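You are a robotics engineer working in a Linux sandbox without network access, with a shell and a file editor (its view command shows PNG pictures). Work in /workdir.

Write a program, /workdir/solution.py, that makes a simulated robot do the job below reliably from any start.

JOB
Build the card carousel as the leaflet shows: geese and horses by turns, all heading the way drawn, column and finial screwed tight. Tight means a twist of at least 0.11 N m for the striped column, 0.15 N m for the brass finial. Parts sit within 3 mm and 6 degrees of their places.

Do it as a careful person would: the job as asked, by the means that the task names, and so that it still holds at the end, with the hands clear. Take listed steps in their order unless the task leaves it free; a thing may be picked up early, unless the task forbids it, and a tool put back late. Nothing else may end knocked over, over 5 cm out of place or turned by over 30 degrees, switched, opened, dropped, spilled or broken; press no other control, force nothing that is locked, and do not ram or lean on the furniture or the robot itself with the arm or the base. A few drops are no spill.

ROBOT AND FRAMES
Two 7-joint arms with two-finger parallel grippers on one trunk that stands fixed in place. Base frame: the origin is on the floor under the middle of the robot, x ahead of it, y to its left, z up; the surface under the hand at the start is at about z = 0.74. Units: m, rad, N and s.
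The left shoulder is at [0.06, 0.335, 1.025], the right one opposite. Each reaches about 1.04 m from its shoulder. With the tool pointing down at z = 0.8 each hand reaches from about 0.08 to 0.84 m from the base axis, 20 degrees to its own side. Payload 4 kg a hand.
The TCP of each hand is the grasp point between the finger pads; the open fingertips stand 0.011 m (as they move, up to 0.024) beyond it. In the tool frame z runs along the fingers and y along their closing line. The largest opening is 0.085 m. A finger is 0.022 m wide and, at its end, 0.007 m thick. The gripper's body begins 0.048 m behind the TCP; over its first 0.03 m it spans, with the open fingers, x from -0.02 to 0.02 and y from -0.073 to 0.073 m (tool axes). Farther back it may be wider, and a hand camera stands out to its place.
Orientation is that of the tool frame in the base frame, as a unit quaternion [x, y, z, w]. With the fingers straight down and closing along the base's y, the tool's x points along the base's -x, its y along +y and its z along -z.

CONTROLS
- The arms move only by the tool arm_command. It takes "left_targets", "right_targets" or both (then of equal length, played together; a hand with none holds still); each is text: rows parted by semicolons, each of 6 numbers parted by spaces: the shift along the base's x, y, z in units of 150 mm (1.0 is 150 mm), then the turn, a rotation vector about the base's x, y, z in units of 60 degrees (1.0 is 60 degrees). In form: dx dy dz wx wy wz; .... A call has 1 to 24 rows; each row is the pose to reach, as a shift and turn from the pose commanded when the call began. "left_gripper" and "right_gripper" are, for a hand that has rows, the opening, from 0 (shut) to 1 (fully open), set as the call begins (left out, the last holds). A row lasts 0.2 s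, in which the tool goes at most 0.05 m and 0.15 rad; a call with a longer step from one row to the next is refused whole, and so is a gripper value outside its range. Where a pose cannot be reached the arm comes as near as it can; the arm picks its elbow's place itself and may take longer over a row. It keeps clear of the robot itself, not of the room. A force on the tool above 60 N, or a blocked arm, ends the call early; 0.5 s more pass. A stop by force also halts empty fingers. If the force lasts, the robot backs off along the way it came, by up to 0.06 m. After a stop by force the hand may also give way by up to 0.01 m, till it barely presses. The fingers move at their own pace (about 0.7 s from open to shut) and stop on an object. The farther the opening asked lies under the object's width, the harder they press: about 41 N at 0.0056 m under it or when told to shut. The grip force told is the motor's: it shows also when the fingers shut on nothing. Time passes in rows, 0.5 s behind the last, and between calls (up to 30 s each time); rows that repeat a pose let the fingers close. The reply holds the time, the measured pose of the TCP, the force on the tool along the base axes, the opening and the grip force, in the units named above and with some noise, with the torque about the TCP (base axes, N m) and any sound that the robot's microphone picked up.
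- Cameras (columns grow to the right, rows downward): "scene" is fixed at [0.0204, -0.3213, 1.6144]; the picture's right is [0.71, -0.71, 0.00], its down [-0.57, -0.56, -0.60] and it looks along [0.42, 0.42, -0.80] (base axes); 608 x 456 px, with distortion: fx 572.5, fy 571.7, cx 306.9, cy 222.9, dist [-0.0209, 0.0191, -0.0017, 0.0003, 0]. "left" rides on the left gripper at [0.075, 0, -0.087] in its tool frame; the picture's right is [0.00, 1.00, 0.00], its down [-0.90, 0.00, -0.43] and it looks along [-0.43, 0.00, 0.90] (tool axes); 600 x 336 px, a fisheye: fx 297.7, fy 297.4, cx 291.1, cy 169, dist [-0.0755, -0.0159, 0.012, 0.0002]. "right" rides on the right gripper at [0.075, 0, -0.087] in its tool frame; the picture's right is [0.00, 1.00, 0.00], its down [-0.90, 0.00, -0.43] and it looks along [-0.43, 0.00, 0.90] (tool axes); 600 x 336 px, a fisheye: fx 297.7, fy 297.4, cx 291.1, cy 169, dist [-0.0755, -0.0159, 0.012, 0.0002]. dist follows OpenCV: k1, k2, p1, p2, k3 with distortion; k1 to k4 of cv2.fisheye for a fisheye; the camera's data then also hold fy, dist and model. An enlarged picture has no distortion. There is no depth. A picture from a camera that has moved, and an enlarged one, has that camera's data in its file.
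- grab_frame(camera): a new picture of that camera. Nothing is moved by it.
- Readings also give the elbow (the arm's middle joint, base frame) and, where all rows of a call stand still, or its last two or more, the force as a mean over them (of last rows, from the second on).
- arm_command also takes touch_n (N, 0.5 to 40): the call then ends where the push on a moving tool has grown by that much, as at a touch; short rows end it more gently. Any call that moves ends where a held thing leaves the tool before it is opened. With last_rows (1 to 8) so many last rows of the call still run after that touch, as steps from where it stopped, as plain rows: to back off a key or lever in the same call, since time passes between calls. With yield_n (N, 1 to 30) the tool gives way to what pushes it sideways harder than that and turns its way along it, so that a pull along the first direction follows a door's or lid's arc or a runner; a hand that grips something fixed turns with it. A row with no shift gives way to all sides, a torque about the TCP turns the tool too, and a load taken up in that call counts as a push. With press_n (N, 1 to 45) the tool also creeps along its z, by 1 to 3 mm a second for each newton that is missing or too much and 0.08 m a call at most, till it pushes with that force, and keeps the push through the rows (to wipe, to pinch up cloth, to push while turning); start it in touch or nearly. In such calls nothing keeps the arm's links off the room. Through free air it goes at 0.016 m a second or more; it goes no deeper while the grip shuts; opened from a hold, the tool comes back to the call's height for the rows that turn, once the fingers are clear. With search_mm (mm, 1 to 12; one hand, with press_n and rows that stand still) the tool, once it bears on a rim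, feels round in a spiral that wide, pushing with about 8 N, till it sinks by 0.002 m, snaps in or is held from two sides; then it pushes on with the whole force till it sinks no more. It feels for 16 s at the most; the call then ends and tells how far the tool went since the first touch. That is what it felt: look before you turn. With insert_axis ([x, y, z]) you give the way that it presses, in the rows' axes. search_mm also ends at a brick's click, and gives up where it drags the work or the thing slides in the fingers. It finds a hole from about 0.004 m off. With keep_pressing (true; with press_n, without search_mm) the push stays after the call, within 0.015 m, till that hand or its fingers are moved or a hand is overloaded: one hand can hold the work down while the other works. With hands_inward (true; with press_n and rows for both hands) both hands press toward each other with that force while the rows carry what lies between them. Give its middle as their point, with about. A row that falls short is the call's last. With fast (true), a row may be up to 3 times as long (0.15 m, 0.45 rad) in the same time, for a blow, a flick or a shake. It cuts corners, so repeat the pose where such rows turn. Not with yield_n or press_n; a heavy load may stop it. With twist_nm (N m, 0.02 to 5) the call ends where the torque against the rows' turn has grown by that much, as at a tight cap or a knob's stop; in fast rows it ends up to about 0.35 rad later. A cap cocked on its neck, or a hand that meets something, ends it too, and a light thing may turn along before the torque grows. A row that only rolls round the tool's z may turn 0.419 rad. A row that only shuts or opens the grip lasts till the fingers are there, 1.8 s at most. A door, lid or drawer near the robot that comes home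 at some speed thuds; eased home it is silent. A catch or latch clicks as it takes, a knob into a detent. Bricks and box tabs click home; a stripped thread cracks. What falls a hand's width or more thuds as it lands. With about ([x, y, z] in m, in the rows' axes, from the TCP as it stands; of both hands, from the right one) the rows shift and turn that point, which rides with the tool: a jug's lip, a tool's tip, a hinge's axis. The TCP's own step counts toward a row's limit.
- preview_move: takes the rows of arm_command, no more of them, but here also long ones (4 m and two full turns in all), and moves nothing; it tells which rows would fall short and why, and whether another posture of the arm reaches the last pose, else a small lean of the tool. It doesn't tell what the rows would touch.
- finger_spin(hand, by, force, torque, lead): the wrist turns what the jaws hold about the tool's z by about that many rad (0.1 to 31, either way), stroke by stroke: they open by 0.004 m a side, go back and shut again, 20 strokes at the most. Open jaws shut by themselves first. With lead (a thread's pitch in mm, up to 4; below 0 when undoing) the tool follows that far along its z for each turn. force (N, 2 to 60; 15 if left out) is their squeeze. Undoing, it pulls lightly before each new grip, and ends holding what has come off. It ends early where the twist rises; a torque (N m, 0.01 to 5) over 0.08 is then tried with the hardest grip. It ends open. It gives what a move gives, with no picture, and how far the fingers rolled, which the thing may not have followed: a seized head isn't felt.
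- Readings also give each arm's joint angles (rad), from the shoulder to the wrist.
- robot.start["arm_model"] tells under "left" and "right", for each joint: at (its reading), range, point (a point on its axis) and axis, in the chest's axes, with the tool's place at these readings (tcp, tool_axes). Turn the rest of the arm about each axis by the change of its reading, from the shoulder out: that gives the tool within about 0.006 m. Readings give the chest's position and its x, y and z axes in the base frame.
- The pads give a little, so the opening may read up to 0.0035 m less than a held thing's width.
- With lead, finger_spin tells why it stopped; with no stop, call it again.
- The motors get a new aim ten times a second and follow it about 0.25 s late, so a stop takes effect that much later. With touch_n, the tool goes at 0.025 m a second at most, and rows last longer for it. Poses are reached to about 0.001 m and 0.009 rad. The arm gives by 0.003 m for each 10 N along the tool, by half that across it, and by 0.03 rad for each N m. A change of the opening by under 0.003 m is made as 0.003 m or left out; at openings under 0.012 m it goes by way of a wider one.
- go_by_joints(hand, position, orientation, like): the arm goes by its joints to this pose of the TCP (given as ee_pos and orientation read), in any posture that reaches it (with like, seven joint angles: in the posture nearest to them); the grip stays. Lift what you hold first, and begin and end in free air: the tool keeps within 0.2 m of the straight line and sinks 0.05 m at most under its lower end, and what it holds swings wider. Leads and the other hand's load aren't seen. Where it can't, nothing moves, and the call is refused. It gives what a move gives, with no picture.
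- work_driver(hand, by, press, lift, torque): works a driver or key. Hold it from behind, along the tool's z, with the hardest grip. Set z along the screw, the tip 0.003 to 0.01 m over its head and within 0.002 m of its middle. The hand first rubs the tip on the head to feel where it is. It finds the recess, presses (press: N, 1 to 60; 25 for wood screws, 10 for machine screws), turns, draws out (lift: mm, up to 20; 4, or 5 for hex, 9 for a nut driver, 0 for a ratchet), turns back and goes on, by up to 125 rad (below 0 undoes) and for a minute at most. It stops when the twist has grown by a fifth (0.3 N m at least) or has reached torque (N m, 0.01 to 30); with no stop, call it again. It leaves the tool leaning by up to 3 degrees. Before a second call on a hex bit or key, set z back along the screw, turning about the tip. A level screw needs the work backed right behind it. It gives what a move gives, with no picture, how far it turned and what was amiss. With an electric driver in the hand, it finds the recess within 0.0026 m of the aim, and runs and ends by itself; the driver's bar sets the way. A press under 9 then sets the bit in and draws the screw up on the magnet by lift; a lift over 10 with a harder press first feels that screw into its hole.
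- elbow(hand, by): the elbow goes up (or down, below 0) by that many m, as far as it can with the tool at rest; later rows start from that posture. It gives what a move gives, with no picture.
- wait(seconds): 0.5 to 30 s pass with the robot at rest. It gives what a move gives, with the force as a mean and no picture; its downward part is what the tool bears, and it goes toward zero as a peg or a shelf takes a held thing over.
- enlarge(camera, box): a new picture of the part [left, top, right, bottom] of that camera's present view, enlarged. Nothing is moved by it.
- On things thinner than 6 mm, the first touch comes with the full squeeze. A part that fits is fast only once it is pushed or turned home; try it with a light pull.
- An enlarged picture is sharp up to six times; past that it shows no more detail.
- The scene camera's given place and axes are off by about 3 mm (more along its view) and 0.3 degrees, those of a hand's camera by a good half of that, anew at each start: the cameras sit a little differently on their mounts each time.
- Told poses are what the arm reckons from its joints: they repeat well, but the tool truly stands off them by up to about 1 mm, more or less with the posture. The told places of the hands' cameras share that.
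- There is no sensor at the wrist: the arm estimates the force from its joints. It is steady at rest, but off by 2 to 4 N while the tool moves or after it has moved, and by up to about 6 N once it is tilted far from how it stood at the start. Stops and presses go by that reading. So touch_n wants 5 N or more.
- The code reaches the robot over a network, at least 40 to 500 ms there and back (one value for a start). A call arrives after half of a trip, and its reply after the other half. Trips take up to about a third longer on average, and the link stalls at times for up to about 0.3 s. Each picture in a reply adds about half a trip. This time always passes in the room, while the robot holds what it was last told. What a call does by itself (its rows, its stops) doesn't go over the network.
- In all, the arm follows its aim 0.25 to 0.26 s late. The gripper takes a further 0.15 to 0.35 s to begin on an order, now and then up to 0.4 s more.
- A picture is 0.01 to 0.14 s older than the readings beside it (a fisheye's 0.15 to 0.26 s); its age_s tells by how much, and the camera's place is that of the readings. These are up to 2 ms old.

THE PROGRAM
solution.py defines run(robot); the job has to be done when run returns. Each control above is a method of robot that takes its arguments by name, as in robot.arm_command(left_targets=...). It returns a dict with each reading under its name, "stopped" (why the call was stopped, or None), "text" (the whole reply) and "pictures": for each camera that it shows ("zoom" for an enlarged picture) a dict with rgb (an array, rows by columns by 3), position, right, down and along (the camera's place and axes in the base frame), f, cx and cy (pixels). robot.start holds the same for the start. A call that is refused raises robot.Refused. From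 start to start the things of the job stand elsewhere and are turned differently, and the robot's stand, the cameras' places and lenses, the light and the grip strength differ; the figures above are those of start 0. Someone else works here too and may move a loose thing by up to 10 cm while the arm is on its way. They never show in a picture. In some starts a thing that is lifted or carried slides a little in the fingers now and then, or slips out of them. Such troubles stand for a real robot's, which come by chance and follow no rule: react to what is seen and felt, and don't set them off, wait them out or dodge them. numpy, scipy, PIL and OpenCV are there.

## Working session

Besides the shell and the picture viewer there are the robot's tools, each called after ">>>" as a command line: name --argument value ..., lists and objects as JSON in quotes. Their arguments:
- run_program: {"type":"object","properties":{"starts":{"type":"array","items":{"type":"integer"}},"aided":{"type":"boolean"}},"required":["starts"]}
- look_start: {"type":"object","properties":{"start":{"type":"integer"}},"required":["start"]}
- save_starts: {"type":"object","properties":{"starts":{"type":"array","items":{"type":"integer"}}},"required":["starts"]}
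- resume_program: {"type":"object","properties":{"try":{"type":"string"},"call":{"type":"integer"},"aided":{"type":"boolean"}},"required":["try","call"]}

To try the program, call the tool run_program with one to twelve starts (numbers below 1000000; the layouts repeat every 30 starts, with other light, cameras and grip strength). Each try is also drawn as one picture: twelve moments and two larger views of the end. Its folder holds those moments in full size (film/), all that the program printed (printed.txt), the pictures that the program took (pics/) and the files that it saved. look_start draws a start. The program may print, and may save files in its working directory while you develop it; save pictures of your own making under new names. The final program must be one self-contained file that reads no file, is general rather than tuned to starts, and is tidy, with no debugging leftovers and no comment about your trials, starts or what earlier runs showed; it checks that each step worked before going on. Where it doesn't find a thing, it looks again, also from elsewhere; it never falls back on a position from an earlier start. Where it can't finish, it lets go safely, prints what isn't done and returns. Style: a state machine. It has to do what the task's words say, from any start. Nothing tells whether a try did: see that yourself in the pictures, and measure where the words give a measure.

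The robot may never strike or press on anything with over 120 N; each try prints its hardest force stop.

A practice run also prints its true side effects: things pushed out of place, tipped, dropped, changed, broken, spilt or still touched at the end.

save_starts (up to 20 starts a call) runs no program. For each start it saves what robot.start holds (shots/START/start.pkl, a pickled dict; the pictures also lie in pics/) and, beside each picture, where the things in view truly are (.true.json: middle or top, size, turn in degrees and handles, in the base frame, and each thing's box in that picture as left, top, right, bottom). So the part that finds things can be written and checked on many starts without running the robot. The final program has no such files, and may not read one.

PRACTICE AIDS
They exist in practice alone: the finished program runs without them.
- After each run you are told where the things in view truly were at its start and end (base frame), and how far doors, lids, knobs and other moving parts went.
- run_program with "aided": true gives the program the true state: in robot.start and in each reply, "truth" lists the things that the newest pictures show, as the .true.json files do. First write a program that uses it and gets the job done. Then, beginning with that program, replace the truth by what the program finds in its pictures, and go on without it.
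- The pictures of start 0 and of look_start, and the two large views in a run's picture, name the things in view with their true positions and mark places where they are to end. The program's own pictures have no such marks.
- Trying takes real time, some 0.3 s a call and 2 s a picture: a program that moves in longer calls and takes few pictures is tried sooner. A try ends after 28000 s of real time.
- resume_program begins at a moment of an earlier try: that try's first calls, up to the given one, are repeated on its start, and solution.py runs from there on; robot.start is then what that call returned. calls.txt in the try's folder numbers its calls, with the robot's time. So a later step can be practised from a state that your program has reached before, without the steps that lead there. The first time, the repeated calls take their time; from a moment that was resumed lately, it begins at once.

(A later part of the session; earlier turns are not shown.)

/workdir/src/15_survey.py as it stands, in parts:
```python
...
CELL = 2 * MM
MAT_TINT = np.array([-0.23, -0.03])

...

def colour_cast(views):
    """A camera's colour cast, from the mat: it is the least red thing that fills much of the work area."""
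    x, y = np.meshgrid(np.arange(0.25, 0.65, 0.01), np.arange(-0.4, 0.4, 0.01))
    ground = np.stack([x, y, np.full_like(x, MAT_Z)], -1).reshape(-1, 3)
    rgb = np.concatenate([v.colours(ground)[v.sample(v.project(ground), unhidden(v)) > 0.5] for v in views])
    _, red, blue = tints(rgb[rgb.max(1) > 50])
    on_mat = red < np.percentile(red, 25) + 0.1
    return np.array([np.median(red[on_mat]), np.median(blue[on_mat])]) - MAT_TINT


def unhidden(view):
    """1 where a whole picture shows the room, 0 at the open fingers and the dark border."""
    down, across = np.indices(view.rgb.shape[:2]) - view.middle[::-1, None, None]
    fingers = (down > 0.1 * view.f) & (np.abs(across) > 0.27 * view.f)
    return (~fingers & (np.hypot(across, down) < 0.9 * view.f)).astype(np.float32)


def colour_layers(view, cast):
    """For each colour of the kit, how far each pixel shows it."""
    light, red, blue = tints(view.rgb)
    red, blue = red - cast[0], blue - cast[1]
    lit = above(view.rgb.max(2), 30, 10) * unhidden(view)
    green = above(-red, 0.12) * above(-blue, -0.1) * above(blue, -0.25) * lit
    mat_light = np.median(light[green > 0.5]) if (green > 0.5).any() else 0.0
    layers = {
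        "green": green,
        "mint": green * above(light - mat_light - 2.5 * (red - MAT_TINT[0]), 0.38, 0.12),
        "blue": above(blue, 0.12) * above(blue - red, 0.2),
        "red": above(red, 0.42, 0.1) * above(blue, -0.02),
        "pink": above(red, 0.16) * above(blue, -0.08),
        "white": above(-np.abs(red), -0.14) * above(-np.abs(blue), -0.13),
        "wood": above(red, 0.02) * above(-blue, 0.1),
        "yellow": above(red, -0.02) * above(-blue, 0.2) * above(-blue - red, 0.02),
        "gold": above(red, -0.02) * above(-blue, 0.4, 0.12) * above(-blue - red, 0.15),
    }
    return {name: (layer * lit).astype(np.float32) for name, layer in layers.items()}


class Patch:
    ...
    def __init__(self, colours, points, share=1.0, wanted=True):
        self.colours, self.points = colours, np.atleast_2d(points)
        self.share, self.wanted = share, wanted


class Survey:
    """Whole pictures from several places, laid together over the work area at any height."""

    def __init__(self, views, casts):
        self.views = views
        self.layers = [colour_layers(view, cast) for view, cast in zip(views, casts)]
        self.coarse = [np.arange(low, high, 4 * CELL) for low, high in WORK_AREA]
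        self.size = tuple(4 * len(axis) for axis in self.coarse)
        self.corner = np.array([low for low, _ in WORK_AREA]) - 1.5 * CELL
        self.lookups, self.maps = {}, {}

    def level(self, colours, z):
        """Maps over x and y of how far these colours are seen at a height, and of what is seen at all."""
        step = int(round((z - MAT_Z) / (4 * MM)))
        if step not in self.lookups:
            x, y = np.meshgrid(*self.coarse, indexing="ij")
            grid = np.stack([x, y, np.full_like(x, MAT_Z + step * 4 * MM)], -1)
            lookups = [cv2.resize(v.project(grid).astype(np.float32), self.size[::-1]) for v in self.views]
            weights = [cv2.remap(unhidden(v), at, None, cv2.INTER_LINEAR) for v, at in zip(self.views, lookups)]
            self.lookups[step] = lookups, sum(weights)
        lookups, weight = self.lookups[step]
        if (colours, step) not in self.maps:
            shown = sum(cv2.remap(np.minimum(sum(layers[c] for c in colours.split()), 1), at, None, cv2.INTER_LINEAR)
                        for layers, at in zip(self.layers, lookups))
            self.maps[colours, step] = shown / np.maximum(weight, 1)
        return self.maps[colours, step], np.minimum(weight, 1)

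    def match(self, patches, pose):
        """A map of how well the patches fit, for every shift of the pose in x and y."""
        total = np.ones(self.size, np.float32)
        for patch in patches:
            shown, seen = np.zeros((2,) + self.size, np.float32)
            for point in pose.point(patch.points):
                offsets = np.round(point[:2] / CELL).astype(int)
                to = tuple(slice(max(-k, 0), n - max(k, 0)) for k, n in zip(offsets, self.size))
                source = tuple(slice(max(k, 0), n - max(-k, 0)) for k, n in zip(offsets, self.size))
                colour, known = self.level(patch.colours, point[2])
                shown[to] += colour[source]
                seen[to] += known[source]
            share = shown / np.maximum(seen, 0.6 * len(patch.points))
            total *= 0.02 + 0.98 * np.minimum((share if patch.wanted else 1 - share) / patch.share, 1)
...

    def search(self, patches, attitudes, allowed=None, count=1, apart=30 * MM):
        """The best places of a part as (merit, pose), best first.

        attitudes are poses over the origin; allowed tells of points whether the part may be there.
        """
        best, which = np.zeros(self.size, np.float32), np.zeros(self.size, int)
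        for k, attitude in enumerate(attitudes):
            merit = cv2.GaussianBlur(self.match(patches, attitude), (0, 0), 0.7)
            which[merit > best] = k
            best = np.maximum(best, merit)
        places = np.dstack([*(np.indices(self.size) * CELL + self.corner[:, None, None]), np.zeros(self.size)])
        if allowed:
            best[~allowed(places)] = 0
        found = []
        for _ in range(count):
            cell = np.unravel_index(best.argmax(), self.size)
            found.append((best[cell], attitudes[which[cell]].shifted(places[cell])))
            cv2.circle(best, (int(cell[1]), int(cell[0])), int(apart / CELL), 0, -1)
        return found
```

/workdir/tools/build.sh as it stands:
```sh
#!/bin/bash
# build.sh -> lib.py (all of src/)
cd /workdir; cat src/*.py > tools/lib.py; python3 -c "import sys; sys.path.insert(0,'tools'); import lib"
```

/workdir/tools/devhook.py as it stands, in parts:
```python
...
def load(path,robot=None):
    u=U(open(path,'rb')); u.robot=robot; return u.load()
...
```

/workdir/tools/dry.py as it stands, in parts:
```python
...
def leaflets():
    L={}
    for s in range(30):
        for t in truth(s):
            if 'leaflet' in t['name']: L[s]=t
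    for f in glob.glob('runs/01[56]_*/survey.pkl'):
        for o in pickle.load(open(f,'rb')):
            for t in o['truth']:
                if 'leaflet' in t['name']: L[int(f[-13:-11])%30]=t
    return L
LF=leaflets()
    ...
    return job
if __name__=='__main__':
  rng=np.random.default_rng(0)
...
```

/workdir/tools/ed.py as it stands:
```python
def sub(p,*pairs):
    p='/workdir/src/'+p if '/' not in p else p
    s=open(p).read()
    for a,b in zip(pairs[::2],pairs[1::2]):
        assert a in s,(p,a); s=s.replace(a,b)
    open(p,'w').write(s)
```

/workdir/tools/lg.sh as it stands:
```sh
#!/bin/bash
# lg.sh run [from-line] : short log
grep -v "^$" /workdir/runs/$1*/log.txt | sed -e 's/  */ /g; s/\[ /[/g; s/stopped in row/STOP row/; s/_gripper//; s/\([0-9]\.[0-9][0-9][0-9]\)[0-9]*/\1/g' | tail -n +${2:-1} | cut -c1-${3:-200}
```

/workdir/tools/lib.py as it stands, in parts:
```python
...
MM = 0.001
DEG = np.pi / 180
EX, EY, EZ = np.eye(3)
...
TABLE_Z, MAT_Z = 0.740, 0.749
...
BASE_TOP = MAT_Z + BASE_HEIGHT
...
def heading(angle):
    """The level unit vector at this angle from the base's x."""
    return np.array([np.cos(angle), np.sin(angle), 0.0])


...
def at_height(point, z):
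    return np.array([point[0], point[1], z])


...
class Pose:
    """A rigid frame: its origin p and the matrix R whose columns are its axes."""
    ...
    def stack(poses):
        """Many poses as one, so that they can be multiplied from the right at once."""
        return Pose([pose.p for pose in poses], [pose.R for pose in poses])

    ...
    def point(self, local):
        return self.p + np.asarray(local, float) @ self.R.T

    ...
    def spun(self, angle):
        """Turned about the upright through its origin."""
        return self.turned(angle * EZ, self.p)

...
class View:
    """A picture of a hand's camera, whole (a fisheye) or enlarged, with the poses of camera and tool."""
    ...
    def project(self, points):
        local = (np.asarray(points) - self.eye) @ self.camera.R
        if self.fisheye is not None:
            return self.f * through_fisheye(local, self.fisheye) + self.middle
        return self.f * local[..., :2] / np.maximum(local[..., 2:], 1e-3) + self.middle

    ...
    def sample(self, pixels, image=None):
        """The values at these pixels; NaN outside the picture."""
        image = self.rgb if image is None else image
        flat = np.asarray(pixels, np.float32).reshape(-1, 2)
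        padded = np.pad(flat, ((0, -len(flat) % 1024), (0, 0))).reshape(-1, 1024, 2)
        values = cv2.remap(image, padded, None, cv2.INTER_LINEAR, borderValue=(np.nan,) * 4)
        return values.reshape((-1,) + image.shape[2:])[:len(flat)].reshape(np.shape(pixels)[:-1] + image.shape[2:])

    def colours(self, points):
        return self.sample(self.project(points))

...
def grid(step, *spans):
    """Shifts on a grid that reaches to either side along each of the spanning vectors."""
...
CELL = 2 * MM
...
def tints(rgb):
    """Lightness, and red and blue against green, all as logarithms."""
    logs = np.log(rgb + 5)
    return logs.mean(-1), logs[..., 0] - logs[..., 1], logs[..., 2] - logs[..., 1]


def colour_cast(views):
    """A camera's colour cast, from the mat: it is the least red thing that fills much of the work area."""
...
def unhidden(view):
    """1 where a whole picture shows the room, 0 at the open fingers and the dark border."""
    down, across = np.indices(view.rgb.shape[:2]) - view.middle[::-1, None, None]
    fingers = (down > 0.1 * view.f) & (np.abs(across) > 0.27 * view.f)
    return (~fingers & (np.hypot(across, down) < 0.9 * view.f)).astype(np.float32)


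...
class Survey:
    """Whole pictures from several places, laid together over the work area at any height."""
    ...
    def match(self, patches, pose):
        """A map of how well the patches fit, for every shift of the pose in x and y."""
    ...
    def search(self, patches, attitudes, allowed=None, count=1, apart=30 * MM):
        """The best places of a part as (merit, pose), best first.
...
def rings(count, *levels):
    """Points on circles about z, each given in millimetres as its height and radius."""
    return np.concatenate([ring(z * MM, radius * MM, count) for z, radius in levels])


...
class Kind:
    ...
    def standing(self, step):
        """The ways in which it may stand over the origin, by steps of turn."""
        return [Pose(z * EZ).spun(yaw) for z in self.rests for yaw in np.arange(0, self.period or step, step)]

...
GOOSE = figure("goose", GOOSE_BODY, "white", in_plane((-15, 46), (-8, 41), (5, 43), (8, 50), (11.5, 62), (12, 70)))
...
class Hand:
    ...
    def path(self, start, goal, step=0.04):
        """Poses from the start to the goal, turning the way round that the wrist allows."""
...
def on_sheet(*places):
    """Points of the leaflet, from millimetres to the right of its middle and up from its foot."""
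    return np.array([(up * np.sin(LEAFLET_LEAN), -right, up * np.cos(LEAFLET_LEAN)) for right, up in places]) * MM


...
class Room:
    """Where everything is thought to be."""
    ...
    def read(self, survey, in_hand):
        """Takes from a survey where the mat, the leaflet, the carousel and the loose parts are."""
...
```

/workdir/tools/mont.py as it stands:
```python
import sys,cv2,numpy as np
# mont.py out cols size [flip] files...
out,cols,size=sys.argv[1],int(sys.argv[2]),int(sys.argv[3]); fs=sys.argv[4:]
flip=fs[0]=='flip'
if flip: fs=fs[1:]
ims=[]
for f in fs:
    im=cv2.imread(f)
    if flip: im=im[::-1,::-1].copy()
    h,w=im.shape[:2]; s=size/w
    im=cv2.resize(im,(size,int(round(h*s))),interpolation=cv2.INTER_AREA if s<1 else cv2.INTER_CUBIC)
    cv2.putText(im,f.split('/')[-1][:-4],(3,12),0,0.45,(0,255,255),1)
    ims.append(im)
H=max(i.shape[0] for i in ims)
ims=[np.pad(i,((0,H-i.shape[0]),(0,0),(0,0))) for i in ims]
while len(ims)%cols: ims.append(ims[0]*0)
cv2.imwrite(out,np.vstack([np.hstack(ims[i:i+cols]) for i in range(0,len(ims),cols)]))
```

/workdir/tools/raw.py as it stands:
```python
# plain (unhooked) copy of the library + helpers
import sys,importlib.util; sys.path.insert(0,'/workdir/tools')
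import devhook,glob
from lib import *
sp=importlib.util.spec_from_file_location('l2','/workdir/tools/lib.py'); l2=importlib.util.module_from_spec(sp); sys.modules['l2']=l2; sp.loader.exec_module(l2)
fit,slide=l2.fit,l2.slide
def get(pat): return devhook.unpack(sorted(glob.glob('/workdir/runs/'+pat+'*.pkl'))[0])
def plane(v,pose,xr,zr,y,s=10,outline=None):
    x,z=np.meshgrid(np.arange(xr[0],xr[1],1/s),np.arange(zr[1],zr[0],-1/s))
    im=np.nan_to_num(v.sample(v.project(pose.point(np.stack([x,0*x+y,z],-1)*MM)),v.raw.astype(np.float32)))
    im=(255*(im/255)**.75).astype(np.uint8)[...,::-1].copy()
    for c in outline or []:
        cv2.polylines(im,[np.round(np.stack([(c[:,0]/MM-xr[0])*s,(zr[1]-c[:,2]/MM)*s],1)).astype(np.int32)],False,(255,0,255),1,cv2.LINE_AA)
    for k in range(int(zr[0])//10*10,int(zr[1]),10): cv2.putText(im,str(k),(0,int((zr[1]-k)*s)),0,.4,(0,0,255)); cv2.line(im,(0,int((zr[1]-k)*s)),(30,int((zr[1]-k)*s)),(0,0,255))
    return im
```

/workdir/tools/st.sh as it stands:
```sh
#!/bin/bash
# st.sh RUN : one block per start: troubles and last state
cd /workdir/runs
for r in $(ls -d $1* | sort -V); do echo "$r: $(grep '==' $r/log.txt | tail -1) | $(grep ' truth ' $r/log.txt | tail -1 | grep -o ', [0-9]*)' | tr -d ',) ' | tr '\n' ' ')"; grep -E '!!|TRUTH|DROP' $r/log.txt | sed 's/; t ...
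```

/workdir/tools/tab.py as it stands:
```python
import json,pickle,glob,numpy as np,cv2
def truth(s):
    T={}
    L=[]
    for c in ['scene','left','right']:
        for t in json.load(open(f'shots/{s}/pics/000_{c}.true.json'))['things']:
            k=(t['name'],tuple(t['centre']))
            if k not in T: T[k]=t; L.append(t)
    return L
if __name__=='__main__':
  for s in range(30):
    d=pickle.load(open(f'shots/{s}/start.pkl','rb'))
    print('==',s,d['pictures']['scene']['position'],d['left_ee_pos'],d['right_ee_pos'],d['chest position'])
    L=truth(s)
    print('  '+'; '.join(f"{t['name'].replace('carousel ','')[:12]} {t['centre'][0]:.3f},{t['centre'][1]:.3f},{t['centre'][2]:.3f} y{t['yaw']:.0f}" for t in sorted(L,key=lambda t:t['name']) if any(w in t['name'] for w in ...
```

>>> run_program --starts '[1,2,3,4,8,10,11,14,15,25,26,28]' --aided true

```text
start 1: the program ran to its end; ended at 260 s after 69 calls; force stops 0; side effects: none; picture: runs/034_start1/film.png
truly, at the start (base frame, m): carousel base middle [0.547, 0.034, 0.78], turned -92.0 degrees; plastic washer middle [0.386, 0.174, 0.759], turned -92.0 degrees; carousel deck middle [0.394, 0.302, 0.762], turned 109.0 degrees; carousel goose middle [0.517, -0.12, 0.801], turned -92.0 degrees; carousel horse middle [0.515, -0.196, 0.801], turned -92.0 degrees; carousel goose middle [0.592, -0.273, 0.801], turned -92.0 degrees; carousel horse middle [0.597, -0.123, 0.801], turned -92.0 degrees; carousel goose middle [0.595, -0.198, 0.801], turned -92.0 degrees; carousel horse middle [0.512, -0.271, 0.801], turned -92.0 degrees; striped canopy middle [0.582, 0.298, 0.773], turned -92.0 degrees; pennant flag middle [0.404, -0.215, 0.777], turned -92.0 degrees; striped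 column middle [0.68, 0.137, 0.755], turned -106.0 degrees; brass finial middle [0.386, -0.12, 0.762], turned -114.0 degrees; carousel project board middle [0.492, 0.035, 0.751], turned -92.0 degrees; tree layer middle [0.626, -0.515, 0.799], turned -90.0 degrees; battery light bar middle [0.579, -0.515, 0.757], turned -90.0 degrees
truly, at the end (base frame, m): carousel base middle [0.546, 0.116, 0.78], turned -93.0 degrees; plastic washer middle [0.386, 0.174, 0.759], turned -92.0 degrees; carousel deck middle [0.394, 0.302, 0.762], turned 109.0 degrees; carousel goose middle [0.517, -0.12, 0.801], turned -92.0 degrees; carousel horse middle [0.515, -0.196, 0.801], turned -92.0 degrees; carousel goose middle [0.592, -0.273, 0.801], turned -92.0 degrees; carousel horse middle [0.597, -0.123, 0.801], turned -92.0 degrees; carousel goose middle [0.595, -0.198, 0.801], turned -92.0 degrees; carousel horse middle [0.512, -0.271, 0.801], turned -92.0 degrees; striped canopy middle [0.582, 0.298, 0.773], turned -92.0 degrees; pennant flag middle [0.404, -0.215, 0.777], turned -92.0 degrees; striped column middle [0.68, 0.137, 0.755], turned -106.0 degrees; brass finial middle [0.386, -0.12, 0.762], turned -114.0 degrees; tree layer middle [0.626, -0.515, 0.799], turned -90.0 degrees; battery light bar middle [0.579, -0.515, 0.757], turned -90.0 degrees; scalloped mount middle [0.674, -0.515, 0.799], turned -90.0 degrees
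CALIBRATE, step 1: the right camera's views of the base do not agree

start 2: the simulator could not run this start; take another

start 3: the simulator could not run this start; take another

start 4: the program ran to its end; ended at 713 s after 281 calls; force stops 0; side effects: none; picture: runs/034_start4/film.png
truly, at the start (base frame, m): carousel base middle [0.461, -0.117, 0.78], turned -89.0 degrees; plastic washer middle [0.294, 0.015, 0.759], turned -89.0 degrees; carousel deck middle [0.322, 0.136, 0.762], turned -89.0 degrees; carousel goose middle [0.439, -0.272, 0.801], turned -89.0 degrees; carousel horse middle [0.441, -0.347, 0.801], turned -89.0 degrees; carousel goose middle [0.522, -0.421, 0.801], turned -89.0 degrees; carousel horse middle [0.519, -0.271, 0.801], turned -89.0 degrees; carousel goose middle [0.521, -0.346, 0.801], turned -89.0 degrees; carousel horse middle [0.442, -0.422, 0.801], turned -89.0 degrees; striped canopy middle [0.483, 0.149, 0.773], turned -89.0 degrees; pennant flag middle [0.331, -0.372, 0.777], turned -89.0 degrees; striped column middle [0.602, 0.048, 0.756], turned 10.0 degrees; brass finial middle [0.388, -0.226, 0.762], turned 82.0 degrees; tree layer middle [0.526, -0.665, 0.799], turned -90.0 degrees; scalloped mount middle [0.574, -0.665, 0.799], turned -90.0 degrees; battery light bar middle [0.479, -0.665, 0.757], turned -90.0 degrees
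truly, at the end (base frame, m): carousel base middle [0.461, -0.115, 0.78], turned -95.0 degrees; carousel deck middle [0.462, -0.114, 0.786], turned -139.0 degrees; carousel goose middle [0.439, -0.272, 0.801], turned -89.0 degrees; carousel horse middle [0.441, -0.347, 0.801], turned -89.0 degrees; carousel goose middle [0.479, -0.065, 0.824], turned 161.0 degrees; carousel horse middle [0.519, -0.271, 0.801], turned -89.0 degrees; carousel goose middle [0.411, -0.124, 0.824], turned -79.0 degrees; carousel horse middle [0.442, -0.422, 0.801], turned -89.0 degrees; striped canopy middle [0.483, 0.149, 0.773], turned -89.0 degrees; pennant flag middle [0.331, -0.372, 0.777], turned -89.0 degrees; striped column middle [0.461, -0.115, 0.865], turned 119.0 degrees; brass finial middle [0.387, -0.226, 0.762], turned 82.0 degrees; carousel project board middle [0.406, -0.118, 0.751], turned -89.0 degrees; carousel leaflet middle [0.731, -0.112, 0.873], turned -89.0 degrees; tree layer middle [0.526, -0.665, 0.799], turned -90.0 degrees; scalloped mount middle [0.574, -0.665, 0.799], turned -90.0 degrees
PICK, step 6: the goose is not where it was seen

start 8: the simulator could not run this start; take another

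start 10: the program ran to its end; ended at 367 s after 103 calls; force stops 0; side effects: none; picture: runs/034_start10/film.png
truly, at the start (base frame, m): carousel base middle [0.563, -0.078, 0.78], turned -94.0 degrees; plastic washer middle [0.407, 0.067, 0.759], turned -94.0 degrees; carousel deck middle [0.444, 0.185, 0.762], turned -94.0 degrees; carousel goose middle [0.528, -0.231, 0.801], turned -94.0 degrees; carousel horse middle [0.524, -0.306, 0.801], turned -94.0 degrees; carousel goose middle [0.599, -0.386, 0.801], turned -94.0 degrees; carousel horse middle [0.608, -0.236, 0.801], turned -94.0 degrees; carousel goose middle [0.604, -0.311, 0.801], turned -94.0 degrees; carousel horse middle [0.519, -0.381, 0.801], turned -94.0 degrees; striped canopy middle [0.607, 0.185, 0.773], turned -94.0 degrees; pennant flag middle [0.413, -0.322, 0.777], turned -94.0 degrees; striped column middle [0.685, 0.015, 0.764], turned 9.0 degrees; brass finial middle [0.407, -0.255, 0.762], turned -73.0 degrees; carousel project board middle [0.508, -0.075, 0.751], turned -94.0 degrees; carousel leaflet middle [0.832, -0.095, 0.873], turned -94.0 degrees
truly, at the end (base frame, m): carousel base middle [0.563, -0.078, 0.78], turned -94.0 degrees; plastic washer middle [0.562, -0.078, 0.771], turned -101.0 degrees; carousel deck middle [0.454, 0.246, 0.762], turned -91.0 degrees; carousel goose middle [0.528, -0.231, 0.801], turned -94.0 degrees; carousel horse middle [0.524, -0.306, 0.801], turned -94.0 degrees; carousel goose middle [0.599, -0.386, 0.801], turned -94.0 degrees; carousel horse middle [0.608, -0.236, 0.801], turned -94.0 degrees; carousel goose middle [0.604, -0.311, 0.801], turned -94.0 degrees; carousel horse middle [0.519, -0.381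, 0.801], turned -94.0 degrees; striped canopy middle [0.607, 0.185, 0.773], turned -94.0 degrees; pennant flag middle [0.413, -0.322, 0.777], turned -94.0 degrees; striped column middle [0.685, 0.018, 0.764], turned 99.0 degrees; brass finial middle [0.407, -0.255, 0.762], turned -73.0 degrees; carousel project board middle [0.508, -0.074, 0.751], turned -94.0 degrees
PICK, step 2: the deck is not where it was seen

start 11: the simulator could not run this start; take another

start 14: the simulator could not run this start; take another

start 15: the program ran to its end; ended at 369 s after 128 calls; force stops 0; side effects: none; picture: runs/034_start15/film.png
truly, at the start (base frame, m): carousel base middle [0.504, -0.024, 0.78], turned -88.0 degrees; plastic washer middle [0.335, 0.106, 0.759], turned -88.0 degrees; carousel deck middle [0.361, 0.227, 0.762], turned -88.0 degrees; carousel goose middle [0.484, -0.18, 0.801], turned -88.0 degrees; carousel horse middle [0.486, -0.255, 0.801], turned -88.0 degrees; carousel goose middle [0.569, -0.327, 0.801], turned -88.0 degrees; carousel horse middle [0.564, -0.177, 0.801], turned -88.0 degrees; carousel goose middle [0.566, -0.252, 0.801], turned -88.0 degrees; carousel horse middle [0.489, -0.33, 0.801], turned -88.0 degrees; striped canopy middle [0.523, 0.242, 0.773], turned -88.0 degrees; pennant flag middle [0.377, -0.281, 0.777], turned -88.0 degrees; striped column middle [0.708, -0.017, 0.755], turned 164.0 degrees; brass finial middle [0.443, -0.224, 0.762], turned -179.0 degrees; carousel project board middle [0.449, -0.026, 0.751], turned -88.0 degrees; carousel leaflet middle [0.819, -0.063, 0.873], turned -99.0 degrees
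truly, at the end (base frame, m): carousel base middle [0.504, -0.024, 0.78], turned -88.0 degrees; carousel deck middle [0.504, -0.023, 0.786], turned -179.0 degrees; carousel goose middle [0.484, -0.18, 0.801], turned -88.0 degrees; carousel horse middle [0.486, -0.255, 0.801], turned -88.0 degrees; carousel goose middle [0.569, -0.327, 0.801], turned -88.0 degrees; carousel horse middle [0.564, -0.177, 0.801], turned -88.0 degrees; carousel goose middle [0.566, -0.252, 0.801], turned -88.0 degrees; carousel horse middle [0.489, -0.33, 0.801], turned -88.0 degrees; striped canopy middle [0.523, 0.242, 0.773], turned -88.0 degrees; pennant flag middle [0.377, -0.281, 0.777], turned -88.0 degrees; striped column middle [0.708, -0.017, 0.755], turned 164.0 degrees; brass finial middle [0.443, -0.224, 0.762], turned -179.0 degrees; carousel project board middle [0.449, -0.026, 0.751], turned -88.0 degrees; tree layer middle [0.576, -0.615, 0.799], turned -90.0 degrees; battery light bar middle [0.529, -0.615, 0.757], turned -90.0 degrees; scalloped mount middle [0.624, -0.615, 0.799], turned -90.0 degrees
PICK, step 3: the column is not where it was seen

start 25: the simulator could not run this start; take another

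start 26: the simulator could not run this start; take another

start 28: the program did not end by itself; ended at 57 s after 32 calls; force stops 0; side effects: none; picture: runs/034_start28/film.png
truly, at the start (base frame, m): carousel base middle [0.545, 0.009, 0.78], turned -90.0 degrees; plastic washer middle [0.38, 0.144, 0.759], turned -90.0 degrees; carousel deck middle [0.373, 0.3, 0.762], turned -10.0 degrees; carousel goose middle [0.52, -0.146, 0.801], turned -90.0 degrees; carousel horse middle [0.52, -0.221, 0.801], turned -90.0 degrees; carousel goose middle [0.6, -0.296, 0.801], turned -90.0 degrees; carousel horse middle [0.6, -0.146, 0.801], turned -90.0 degrees; carousel goose middle [0.6, -0.221, 0.801], turned -90.0 degrees; carousel horse middle [0.52, -0.296, 0.801], turned -90.0 degrees; striped canopy middle [0.572, 0.274, 0.773], turned -90.0 degrees; pennant flag middle [0.41, -0.244, 0.777], turned -90.0 degrees; striped column middle [0.74, 0.135, 0.755], turned 176.0 degrees; brass finial middle [0.404, -0.027, 0.762], turned 147.0 degrees; carousel project board middle [0.49, 0.009, 0.751], turned -90.0 degrees
truly, at the end (base frame, m): carousel base middle [0.545, 0.009, 0.78], turned -90.0 degrees; plastic washer middle [0.38, 0.144, 0.759], turned -90.0 degrees; carousel deck middle [0.373, 0.3, 0.762], turned -10.0 degrees; carousel goose middle [0.52, -0.146, 0.801], turned -90.0 degrees; carousel horse middle [0.52, -0.221, 0.801], turned -90.0 degrees; carousel goose middle [0.6, -0.296, 0.801], turned -90.0 degrees; carousel horse middle [0.6, -0.146, 0.801], turned -90.0 degrees; carousel goose middle [0.6, -0.221, 0.801], turned -90.0 degrees; carousel horse middle [0.52, -0.296, 0.801], turned -90.0 degrees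; striped canopy middle [0.572, 0.274, 0.773], turned -90.0 degrees; pennant flag middle [0.41, -0.244, 0.777], turned -90.0 degrees; striped column middle [0.74, 0.135, 0.755], turned 176.0 degrees; brass finial middle [0.404, -0.027, 0.762], turned 147.0 degrees; carousel project board middle [0.49, 0.009, 0.751], turned -90.0 degrees; carousel leaflet middle [0.845, 0.084, 0.873], turned -94.0 degrees; battery light bar middle [0.579, -0.565, 0.757], turned -90.0 degrees
```

```bash
cd /workdir; tools/st.sh 034
```

```text
034_start1: [69 1251s] == CALIBRATE washer 0 t=259 | 
    [47 1218s] !! TROUBLE the right camera's views of the base do not agree
    [69 1247s] TRUTH [([0.386, 0.174, 0.759], -92.0, 0)]
034_start2: [0 0s] == SURVEY washer 0 t=0 | 
034_start3: [0 0s] == SURVEY washer 0 t=0 | 
034_start4: [281 1748s] == PICK goose 5 t=712 | 0 0 0 
    [259 1720s] !! TROUBLE the goose is not where it was seen
    [281 1746s] TRUTH [([0.439, -0.272, 0.801], -89.0, 0), ([0.479, -0.065, 0.824], 161.0, 0), ([0.411, -0.124, 0.824], -79.0, 0)]
034_start8: [0 0s] == SURVEY washer 0 t=0 | 
034_start10: [103 1334s] == PICK deck 1 t=366 | 
    [81 1301s] !! TROUBLE the deck is not where it was seen
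    [103 1331s] TRUTH [([0.444, 0.185, 0.762], -94.0, 0), ([0.454, 0.246, 0.762], -91.0, 0)]
034_start11: [0 0s] == SURVEY washer 0 t=0 | 
034_start14: [0 0s] == SURVEY washer 0 t=0 | 
034_start15: [128 1404s] == PICK column 2 t=368 | 0 
    [106 1370s] !! TROUBLE the column is not where it was seen
    [128 1400s] TRUTH [([0.708, -0.017, 0.755], 164.0, 90)]
034_start25: [0 0s] == SURVEY washer 0 t=0 | 
034_start26: [0 0s] == SURVEY washer 0 t=0 | 
034_start28: [21 35s] == CALIBRATE washer 0 t=33 | 
```

```bash
cd /workdir
tools/lg.sh 034_start4 | grep -B4 '!!' | cut -c1-160; tools/lg.sh 034_start15 | grep -B3 '!!' | cut -c1-160; grep " mat " runs/034_start15/log.txt | cut -c1-220; cd runs; python3 ../tools/mont.py /tmp/m.jpg 3 500 $(ls 034_start4/f*.jpg | tail -2) $(ls 034_start15/f*.jpg | tail -1); pgrep -af python | head
```

```text
[255 1715s] f051_goose_check sup 0.82 p [478. -64. 773.4] d [0. 0.1 0. ] loc [-0. -0.1 0. ] rot [0.4 0.1 -0.1]
[255 1715s] == PICK goose 5 t=668
[255 1715s] truth [('dec', 786, 0), ('goo', 824, 0), ('goo', 824, 0)]
[259 1720s] f052_goose_measure sup 0.22 p [502.2 -541.8 750.4] d [-8.8 -10.8 0. ] loc [12.7 -5.9 0. ] rot [0. 0. 2.6]
[259 1720s] !! TROUBLE the goose is not where it was seen
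[104 1366s] == PICK column 2 t=319
[104 1366s] truth [('dec', 786, 0)]
[106 1370s] f027_column_measure sup 0.44 p [695.2 -81. 756.7] d [6. 1.6 1.7] loc [-1.7 -5.5 3. ] rot [-0.4 0.1 -0.6]
[106 1370s] !! TROUBLE the column is not where it was seen
[21 748s]    mat [449. -25. 749.] 2 leaflet [721. -43. 740.] -10 base [503. -25. 780.]; washer [335. 107. 759.]; deck [361. 225. 762.]; column [703. -19. 760.]; goose [ 571. -329.  801.]; goose [ 567. -253.  801.]; goose
[47 1217s]    mat [449. -25. 749.] 2 leaflet [721. -45. 740.] -9 base [505. -23. 780.]; washer [335. 107. 759.]; deck [363. 225. 762.]; column [705. -19. 760.]; goose [ 571. -327.  801.]; goose [ 567. -251.  801.]; goose
[128 1404s]    mat [449. -25. 749.] 2 leaflet [721. -45. 740.] -9 base [503. -19. 780.]; column [705. -21. 760.]; goose [ 485. -181.  801.]; goose [ 569. -251.  801.]; goose [ 571. -327.  801.]; horse [ 563. -177.  801.]
```

View /tmp/m.jpg

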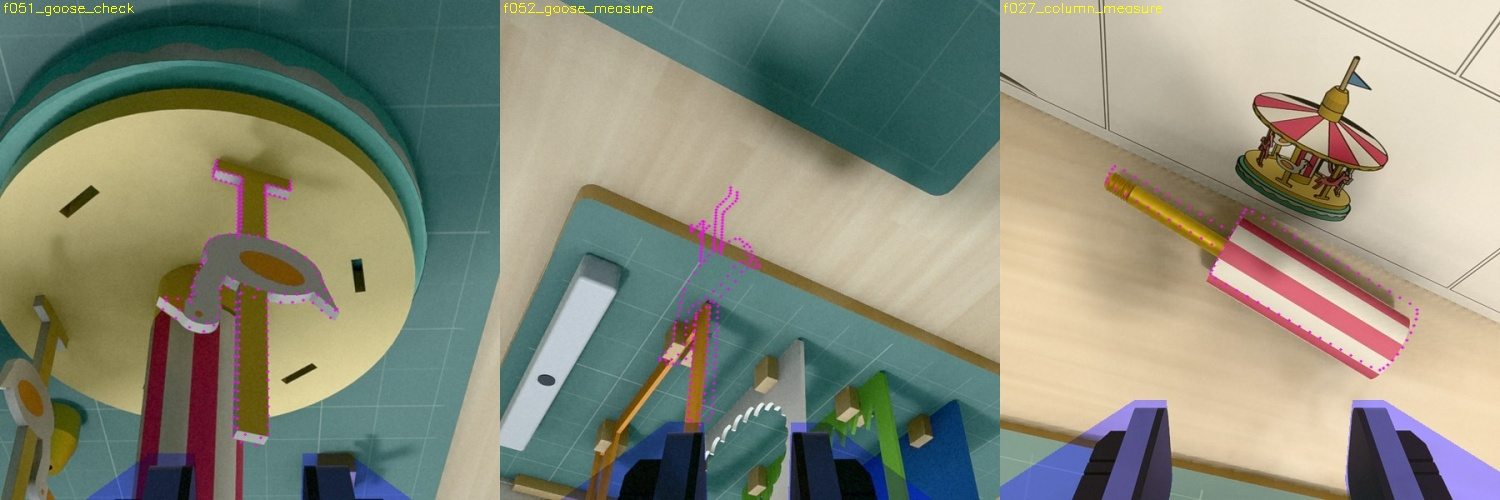

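```bash
cd /workdir && cat > tools/sv.py <<'EOF'
# load saved survey views
from raw import *
import pickle
def views(path):
    out=[]
    for side,raw,d in pickle.load(open(glob.glob('/workdir/runs/'+path)[0],'rb')):
        v=View.__new__(View); v.__dict__.update(d); v.raw=raw; v.rgb=raw.astype(np.float32); out.append((side,v))
    return out
def survey(path):
    V=views(path); casts={s:colour_cast([v for t,v in V if t==s]) for s in dict(V)}
    return Survey([v for _,v in V],[casts[s] for s,_ in V])
def crop(v,p,r,size=300,img=None):
    u=v.project(p); h=r*v.f/np.linalg.norm(p-v.eye); a=np.linspace(-h,h,size); x,y=np.meshgrid(u[0]+a,u[1]+a)
    return np.nan_to_num(v.sample(np.stack([x,y],-1),img)).astype(np.float32)
EOF
cat > /tmp/s1.py <<'EOF'
import sys; sys.path.insert(0,'/workdir/tools')
from sv import *
import resource
S=survey('034_start4/views1.pkl')
for m,p in S.search(GOOSE.patches,GOOSE.standing(10*DEG),None,7): print(round(m,3),p.p*1000,round(p.yaw/DEG))
print(resource.getrusage(0).ru_maxrss/1e3)
p=np.array([.439,-.272,.80]); rows=[[],[]]
for v,L in zip(S.views,S.layers):
    rows[0].append(crop(v,p,.07,200)[...,::-1]); rows[1].append(255*np.dstack([crop(v,p,.07,200,L[c]) for c in('white','yellow','pink')]))
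cv2.imwrite('/tmp/m.jpg',np.vstack([np.hstack(r) for r in rows]))
pose=Pose([.439,-.272,GOOSE.rests[0]]).spun(-89*DEG); c=np.round((pose.p[:2]-S.corner)/CELL).astype(int)
print([S.match([q],Pose([0,0,pose.p[2]],pose.R))[c[0]-1:c[0]+2,c[1]-1:c[1]+2].max().round(2).item() for q in GOOSE.patches])
EOF
python3 /tmp/s1.py
```

```text
0.182 [ 509.  -531.   750.4] -130
0.168 [ 519.  -343.   750.4] -100
0.135 [ 517.  -417.   750.4] -90
0.119 [941.  547.  750.4] 70
0.113 [ 539.  -525.   750.4] -10
0.106 [219.  379.  750.4] -80
0.099 [603.  563.  750.4] -150
415.0
[0.47999998927116394, 0.5899999737739563, 1.0, 0.7900000214576721, 0.6399999856948853][ WARN:0@1.375] global loadsave.cpp:1063 imwrite_ Unsupported depth image for selected encoder is fallbacked to CV_8U.
```

View /tmp/m.jpg

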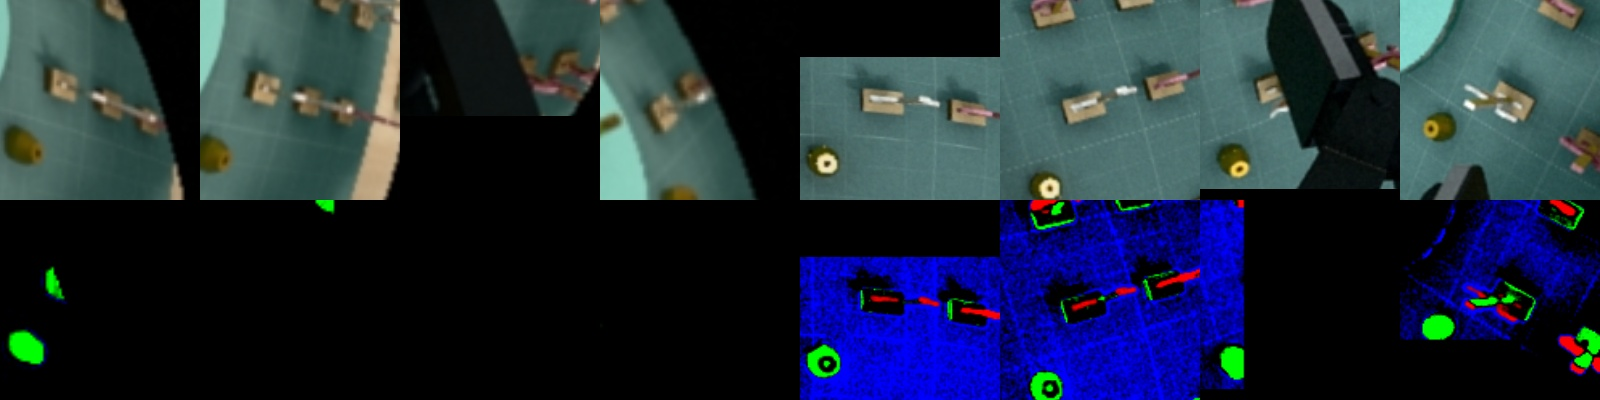

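```bash
cd /workdir && python3 - <<'EOF'
import pickle,glob
o=pickle.load(open(glob.glob('runs/015_*/survey.pkl')[0],'rb'))[0]; print(o.keys(), o['pic'].keys()); print(glob.glob('runs/0*/views*.pkl')); print(len(glob.glob('runs/01[56]_*/survey.pkl')))
EOF
cat > /tmp/s2.py <<'EOF'
import sys; sys.path.insert(0,'/workdir/tools')
from sv import *
from tab import truth
from dry import LF
import os; os.chdir('/workdir')
np.set_printoptions(precision=2,suppress=True)
def sets():
    for f in sorted(glob.glob('runs/01[56]_*/survey.pkl')):
        yield int(f[-13:-11]),[(o['side'],View(o['pic'],np.zeros(6))) for o in pickle.load(open(f,'rb'))]
    for f in sorted(glob.glob('runs/03[34]_*/views1.pkl')): yield int(f.split('start')[1].split('/')[0]),views(f[5:])
if __name__=='__main__':
 for n,V in sets():
    T=truth(n%30); g=lambda w:[t for t in T if t['name'].split()[-1]==w]
    b=np.array(g('base')[0]['centre']); c=np.array(g('canopy')[0]['centre']); out='%2d'%n
    for side in('left','right'):
        vs=[v for s,v in V if s==side]
        def tin(P):
            rgb=np.concatenate([v.colours(P)[v.sample(v.project(P),unhidden(v))>.5] for v in vs]); rgb=rgb[(rgb.max(1)>50)&(rgb.max(1)<250)]
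            return np.array(tints(rgb)).T
        l=LF.get(n%30); ly=(l['yaw']+90)*DEG; L=Pose(at_height(l['centre'],TABLE_Z)-0.0975*heading(ly)).spun(ly)
        t=tin(L.point(on_sheet(*[(r,u) for r in range(-190,191,10) for u in range(20,290,10)]))); pap=np.median(t[:,1:],0)
        t=tin(at_height(b,BASE_TOP)+rings(30,(0,50),(0,60))); base=np.median(t[:,1:],0)
        t=tin(at_height(b,TABLE_Z)+[.135,0,0]+grid(.01,.01*EX,.35*EY)); tab=np.median(t[:,1:],0)
        out+=' | pap %s base-pap %s tab-pap %s old %s'%(pap,base-pap,tab-pap,colour_cast(vs))
    print(out.replace('0.','.').replace('  ',' '))
EOF
python3 /tmp/s2.py
```

```text
dict_keys(['side', 'pic', 'truth', 'q', 'tool']) dict_keys(['position', 'right', 'down', 'along', 'f', 'cx', 'cy', 'fy', 'dist', 'model', 'age_s', 'rgb'])
['runs/034_start2/views1.pkl', 'runs/034_start25/views1.pkl', 'runs/034_start11/views1.pkl', 'runs/034_start15/views2.pkl', 'runs/034_start15/views1.pkl', 'runs/033_start7/views1.pkl', 'runs/034_start8/views1.pkl', 'runs/034_start28/views1.pkl', 'runs/033_start3/views1.pkl', 'runs/034_start3/views1.pkl', 'runs/019_start13/views1.pkl', 'runs/034_start4/views2.pkl', 'runs/034_start4/views1.pkl', 'runs/033_start0/views1.pkl', 'runs/034_start14/views1.pkl', 'runs/034_start26/views1.pkl', 'runs/034_start1/views2.pkl', 'runs/034_start1/views1.pkl', 'runs/034_start10/views2.pkl', 'runs/034_start10/views1.pkl']
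14
30 | pap [-.1  .03] base-pap [-.4 -.03] tab-pap [ .09 -.14] old [-.15 .06] | pap [ .01 -.04] base-pap [-.41 -.03] tab-pap [ .09 -.14] old [-.06 -.02]
31 | pap [-.02 . ] base-pap [-.42 -.03] tab-pap [ .09 -.14] old [-.11 .04] | pap [ .  -.02] base-pap [-.46 -.03] tab-pap [ .09 -.14] old [-.11 .02]
32 | pap [ .03 -.11] base-pap [-.4 -.03] tab-pap [ .09 -.15] old [-.03 -.1 ] | pap [ .02 -.1 ] base-pap [-.43 -.03] tab-pap [ .1 -.16] old [-.09 -.09]
33 | pap [ .03 -.08] base-pap [-.42 -.03] tab-pap [ .09 -.15] old [-.04 -.06] | pap [ .03 -.07] base-pap [-.44 -.04] tab-pap [ .09 -.15] old [-.08 -.06]
34 | pap [ .03 -.08] base-pap [-.42 -.03] tab-pap [ .09 -.14] old [-.06 -.06] | pap [ .02 -.07] base-pap [-.44 -.03] tab-pap [ .09 -.15] old [-.12 -.06]
35 | pap [ .04 -.1 ] base-pap [-.38 -.02] tab-pap [ .08 -.13] old [-.01 -.08] | pap [ .  -.06] base-pap [-.41 -.04] tab-pap [ .09 -.14] old [-.06 -.05]
36 | pap [ .07 -.08] base-pap [-.42 -.03] tab-pap [ .09 -.15] old [-.  -.07] | pap [ .06 -.09] base-pap [-.44 -.03] tab-pap [ .09 -.15] old [-.05 -.08]
37 | pap [ .04 -.07] base-pap [-.41 -.03] tab-pap [ .08 -.15] old [-.03 -.04] | pap [ .05 -.09] base-pap [-.43 -.03] tab-pap [ .09 -.15] old [-.05 -.07]
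38 | pap [ .03 -.09] base-pap [-.41 -.03] tab-pap [ .09 -.15] old [-.04 -.07] | pap [ .01 -.05] base-pap [-.43 -.03] tab-pap [ .09 -.15] old [-.09 -.03]
39 | pap [ .01 -.04] base-pap [-.39 -.03] tab-pap [ .09 -.14] old [-.04 -.02] | pap [-.  -.04] base-pap [-.42 -.04] tab-pap [ .09 -.15] old [-.07 -.02]
40 | pap [ .05 -.11] base-pap [-.42 -.02] tab-pap [ .07 -.13] old [-.03 -.08] | pap [ .02 -.09] base-pap [-.43 -.03] tab-pap [ .09 -.15] old [-.08 -.08]
41 | pap [ .04 -.1 ] base-pap [-.42 -.02] tab-pap [ .08 -.14] old [-.03 -.08] | pap [ .03 -.1 ] base-pap [-.44 -.03] tab-pap [ .09 -.16] old [-.09 -.09]
42 | pap [ .03 -.07] base-pap [-.38 -.03] tab-pap [ .08 -.13] old [-.01 -.05] | pap [ .03 -.05] base-pap [-.41 -.03] tab-pap [ .08 -.14] old [-.02 -.03]
43 | pap [ .12 -.08] base-pap [-.1 -.16] tab-pap [-.01 -.14] old [ .02 -.04] | pap [ .06 -.09] base-pap [-.4 -.03] tab-pap [ .09 -.14] old [ .01 -.08]
 0 | pap [ .01 -.1 ] base-pap [-.42 -.03] tab-pap [ .09 -.16] old [-.07 -.09] | pap [ .03 -.09] base-pap [-.45 -.03] tab-pap [ .09 -.16] old [-.09 -.09]
 3 | pap [ .08 -.12] base-pap [-.4 -.03] tab-pap [ .09 -.15] old [ .04 -.1 ] | pap [ .03 -.07] base-pap [-.43 -.03] tab-pap [ .09 -.15] old [-.04 -.05]
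 7 | pap [ .07 -.1 ] base-pap [-.23 -.03] tab-pap [ .06 -.12] old [ .  -.04] | pap [ .11 -.13] base-pap [-.42 -.03] tab-pap [ .09 -.15] old [ .01 -.11]
 1 | pap [ .04 -.09] base-pap [-.41 -.03] tab-pap [ .09 -.15] old [-.02 -.06] | pap [ .03 -.11] base-pap [-.44 -.03] tab-pap [ .09 -.15] old [-.07 -.09]
10 | pap [ .02 -.05] base-pap [-.4 -.03] tab-pap [ .09 -.15] old [-.03 -.02] | pap [ .01 -.02] base-pap [-.46 -.03] tab-pap [ .09 -.15] old [-.18 -. ]
11 | pap [ .01 -.08] base-pap [-.41 -.03] tab-pap [ .08 -.14] old [-.04 -.06] | pap [ .02 -.08] base-pap [-.43 -.03] tab-pap [ .09 -.15] old [-.07 -.07]Traceback (most recent call last):
  File "/tmp/s2.py", line 20, in <module>
    l=LF.get(n%30); ly=(l['yaw']+90)*DEG; L=Pose(at_height(l['centre'],TABLE_Z)-0.0975*heading(ly)).spun(ly)
                        ~^^^^^^^
TypeError: 'NoneType' object is not subscriptable
```

```bash
cd /workdir
python3 - <<'EOF'
import sys; sys.path.insert(0,'tools')
from ed import sub
s=open('src/15_survey.py').read()
a=s.index('def colour_cast'); b=s.index('def unhidden')
s=s[:a]+'''def colour_cast(views):
    """A camera's colour cast: the shift that lays the tints of paper, table and base on ones that it often sees."""
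    rgb = np.concatenate([v.rgb[(unhidden(v) > 0) & (np.abs(v.rgb.max(2) - 165) < 85)] for v in views])
    bins = np.arange(-1.005, 1, 0.01)
    often = np.log1p(cv2.GaussianBlur(np.histogram2d(*tints(rgb)[1:], [bins, bins])[0], (0, 0), 1))
    casts = grid(0.01, 0.2 * EX, 0.2 * EY)[:, :2]
    return casts[sum(often[tuple(np.digitize(casts + tint, bins).T - 1)] for tint in PLAIN_TINTS).argmax()]


'''+s[b:]
a=s.index('    def level(self'); b=s.index('    def search(self')
s=s[:a]+'''    def level(self, colours, z):
        """A map over x and y of how far these colours are seen at a height; without colours, of what is in view."""
        step = int(round((z - MAT_Z) / (4 * MM)))
        if (colours, step) not in self.maps:
            x, y = np.meshgrid(*self.coarse, indexing="ij")
            plane = np.stack([x, y, np.full_like(x, MAT_Z + step * 4 * MM)], -1)
            shown, seen = np.zeros((2,) + self.size, np.float32)
            for view, layers in zip(self.views, self.layers):
                at = cv2.resize(view.project(plane).astype(np.float32), self.size[::-1])
                shown += cv2.remap(any_of(layers, colours), at, None, cv2.INTER_LINEAR)
                seen += cv2.remap(layers["any"], at, None, cv2.INTER_LINEAR)
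            self.maps[colours, step] = (255 * shown / np.maximum(seen, 1)).astype(np.uint8)
        return self.maps[colours, step]

    def match(self, patches, pose):
        """A map of how well the patches fit, for every shift of the pose in x and y."""
        total = np.ones(self.size, np.float32)
        for patch in patches:
            shown, seen = np.zeros((2,) + self.size, np.uint16)
            for point in pose.point(patch.points):
                offsets = np.round(point[:2] / CELL).astype(int)
                to = tuple(slice(max(-k, 0), n - max(k, 0)) for k, n in zip(offsets, self.size))
                source = tuple(slice(max(k, 0), n - max(-k, 0)) for k, n in zip(offsets, self.size))
                shown[to] += self.level(patch.colours, point[2])[source]
                seen[to] += self.level("any", point[2])[source]
            total *= patch.merit(shown / np.maximum(seen, np.float32(0.6 * 255 * len(patch.points))))
        return total

'''+s[b:]
open('src/15_survey.py','w').write(s)
sub('15_survey.py','MAT_TINT = np.array([-0.23, -0.03])','PLAIN_TINTS = [(0.07, -0.02), (0.16, -0.165), (-0.35, -0.05)]  # of paper, table and base',
'(red - MAT_TINT[0])','(red + 0.23)',
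'''    return {name: (layer * lit).astype(np.float32) for name, layer in layers.items()}
''','''    return {"any": unhidden(view), **{name: (layer * lit).astype(np.float32) for name, layer in layers.items()}}


def any_of(layers, colours):
    return np.minimum(sum(layers[colour] for colour in colours.split()), 1)
''',
'''        self.share, self.wanted = share, wanted
''','''        self.share, self.wanted = share, wanted

    def merit(self, share):
        """From the share of its points that show the colours."""
        return 0.02 + 0.98 * np.minimum((share if self.wanted else 1 - share) / self.share, 1)
''',
'self.lookups, self.maps = {}, {}','self.maps = {}',
'; without colours, of what is in view','')
EOF
bash tools/build.sh; cat >> tools/sv.py <<'EOF'
def sets():
    for f in sorted(glob.glob('/workdir/runs/01[56]_*/survey.pkl')):
        yield int(f[-13:-11]),[(o['side'],View(o['pic'],np.zeros(6))) for o in pickle.load(open(f,'rb'))]
    for f in sorted(glob.glob('/workdir/runs/03[34]_*/views1.pkl')):
        try: yield int(f.split('start')[1].split('/')[0]),views(f[14:])
        except EOFError: pass
def mk(V):
    casts={s:colour_cast([v for t,v in V if t==s]) for s in dict(V)}
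    return Survey([v for _,v in V],[casts[s] for s,_ in V])
EOF
cat > /tmp/s2.py <<'EOF'
import sys,time,resource; sys.path.insert(0,'/workdir/tools')
from sv import *
np.set_printoptions(precision=2,suppress=True)
for n,V in sets():
    print(n,*[colour_cast([v for t,v in V if t==s])+[.07,-.02] for s in('left','right')],end='; ')
t=time.time(); r=Room(); r.read(mk(V),None); print(time.time()-t,resource.getrusage(0).ru_maxrss/1e3)
EOF
python3 /tmp/s2.py
```

```text
30 [-0.1   0.03] [ 0.01 -0.04]; 31 [-0.03  0.  ] [ 0.   -0.01]; 32 [ 0.03 -0.11] [ 0.02 -0.1 ]; 33 [ 0.03 -0.08] [ 0.03 -0.07]; 34 [ 0.03 -0.08] [ 0.02 -0.07]; 35 [ 0.04 -0.1 ] [ 0.   -0.07]; 36 [ 0.07 -0.09] [ 0.06 -0.09]; 37 [ 0.03 -0.06] [ 0.05 -0.09]; 38 [ 0.03 -0.09] [ 0.01 -0.05]; 39 [ 0.01 -0.05] [ 0.   -0.04]; 40 [ 0.04 -0.1 ] [ 0.02 -0.09]; 41 [ 0.04 -0.1 ] [ 0.03 -0.1 ]; 42 [ 0.03 -0.07] [ 0.03 -0.05]; 43 [ 0.04 -0.1 ] [ 0.06 -0.09]; 0 [ 0.01 -0.1 ] [ 0.03 -0.09]; 3 [ 0.09 -0.12] [ 0.03 -0.06]; 7 [ 0.03 -0.08] [ 0.11 -0.13]; 1 [ 0.04 -0.09] [ 0.03 -0.1 ]; 10 [ 0.02 -0.05] [ 0.01 -0.02]; 11 [ 0.01 -0.08] [ 0.02 -0.08]; 14 [ 0.02 -0.07] [ 0.02 -0.07]; 15 [ 0.03 -0.08] [ 0.05 -0.12]; 2 [ 0.06 -0.06] [ 0.01 -0.06]; 25 [ 0.06 -0.08] [ 0.01 -0.07]; 26 [-0.03  0.  ] [-0.05 -0.01]; 28 [ 0.01 -0.09] [ 0.01 -0.08]; 3 [ 0.09 -0.12] [ 0.03 -0.06]; 4 [ 0.03 -0.06] [-0.04 -0.02]; 8 [ 0.01 -0.06] [ 0.04 -0.08]; 3.145291328430176 255.576
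```

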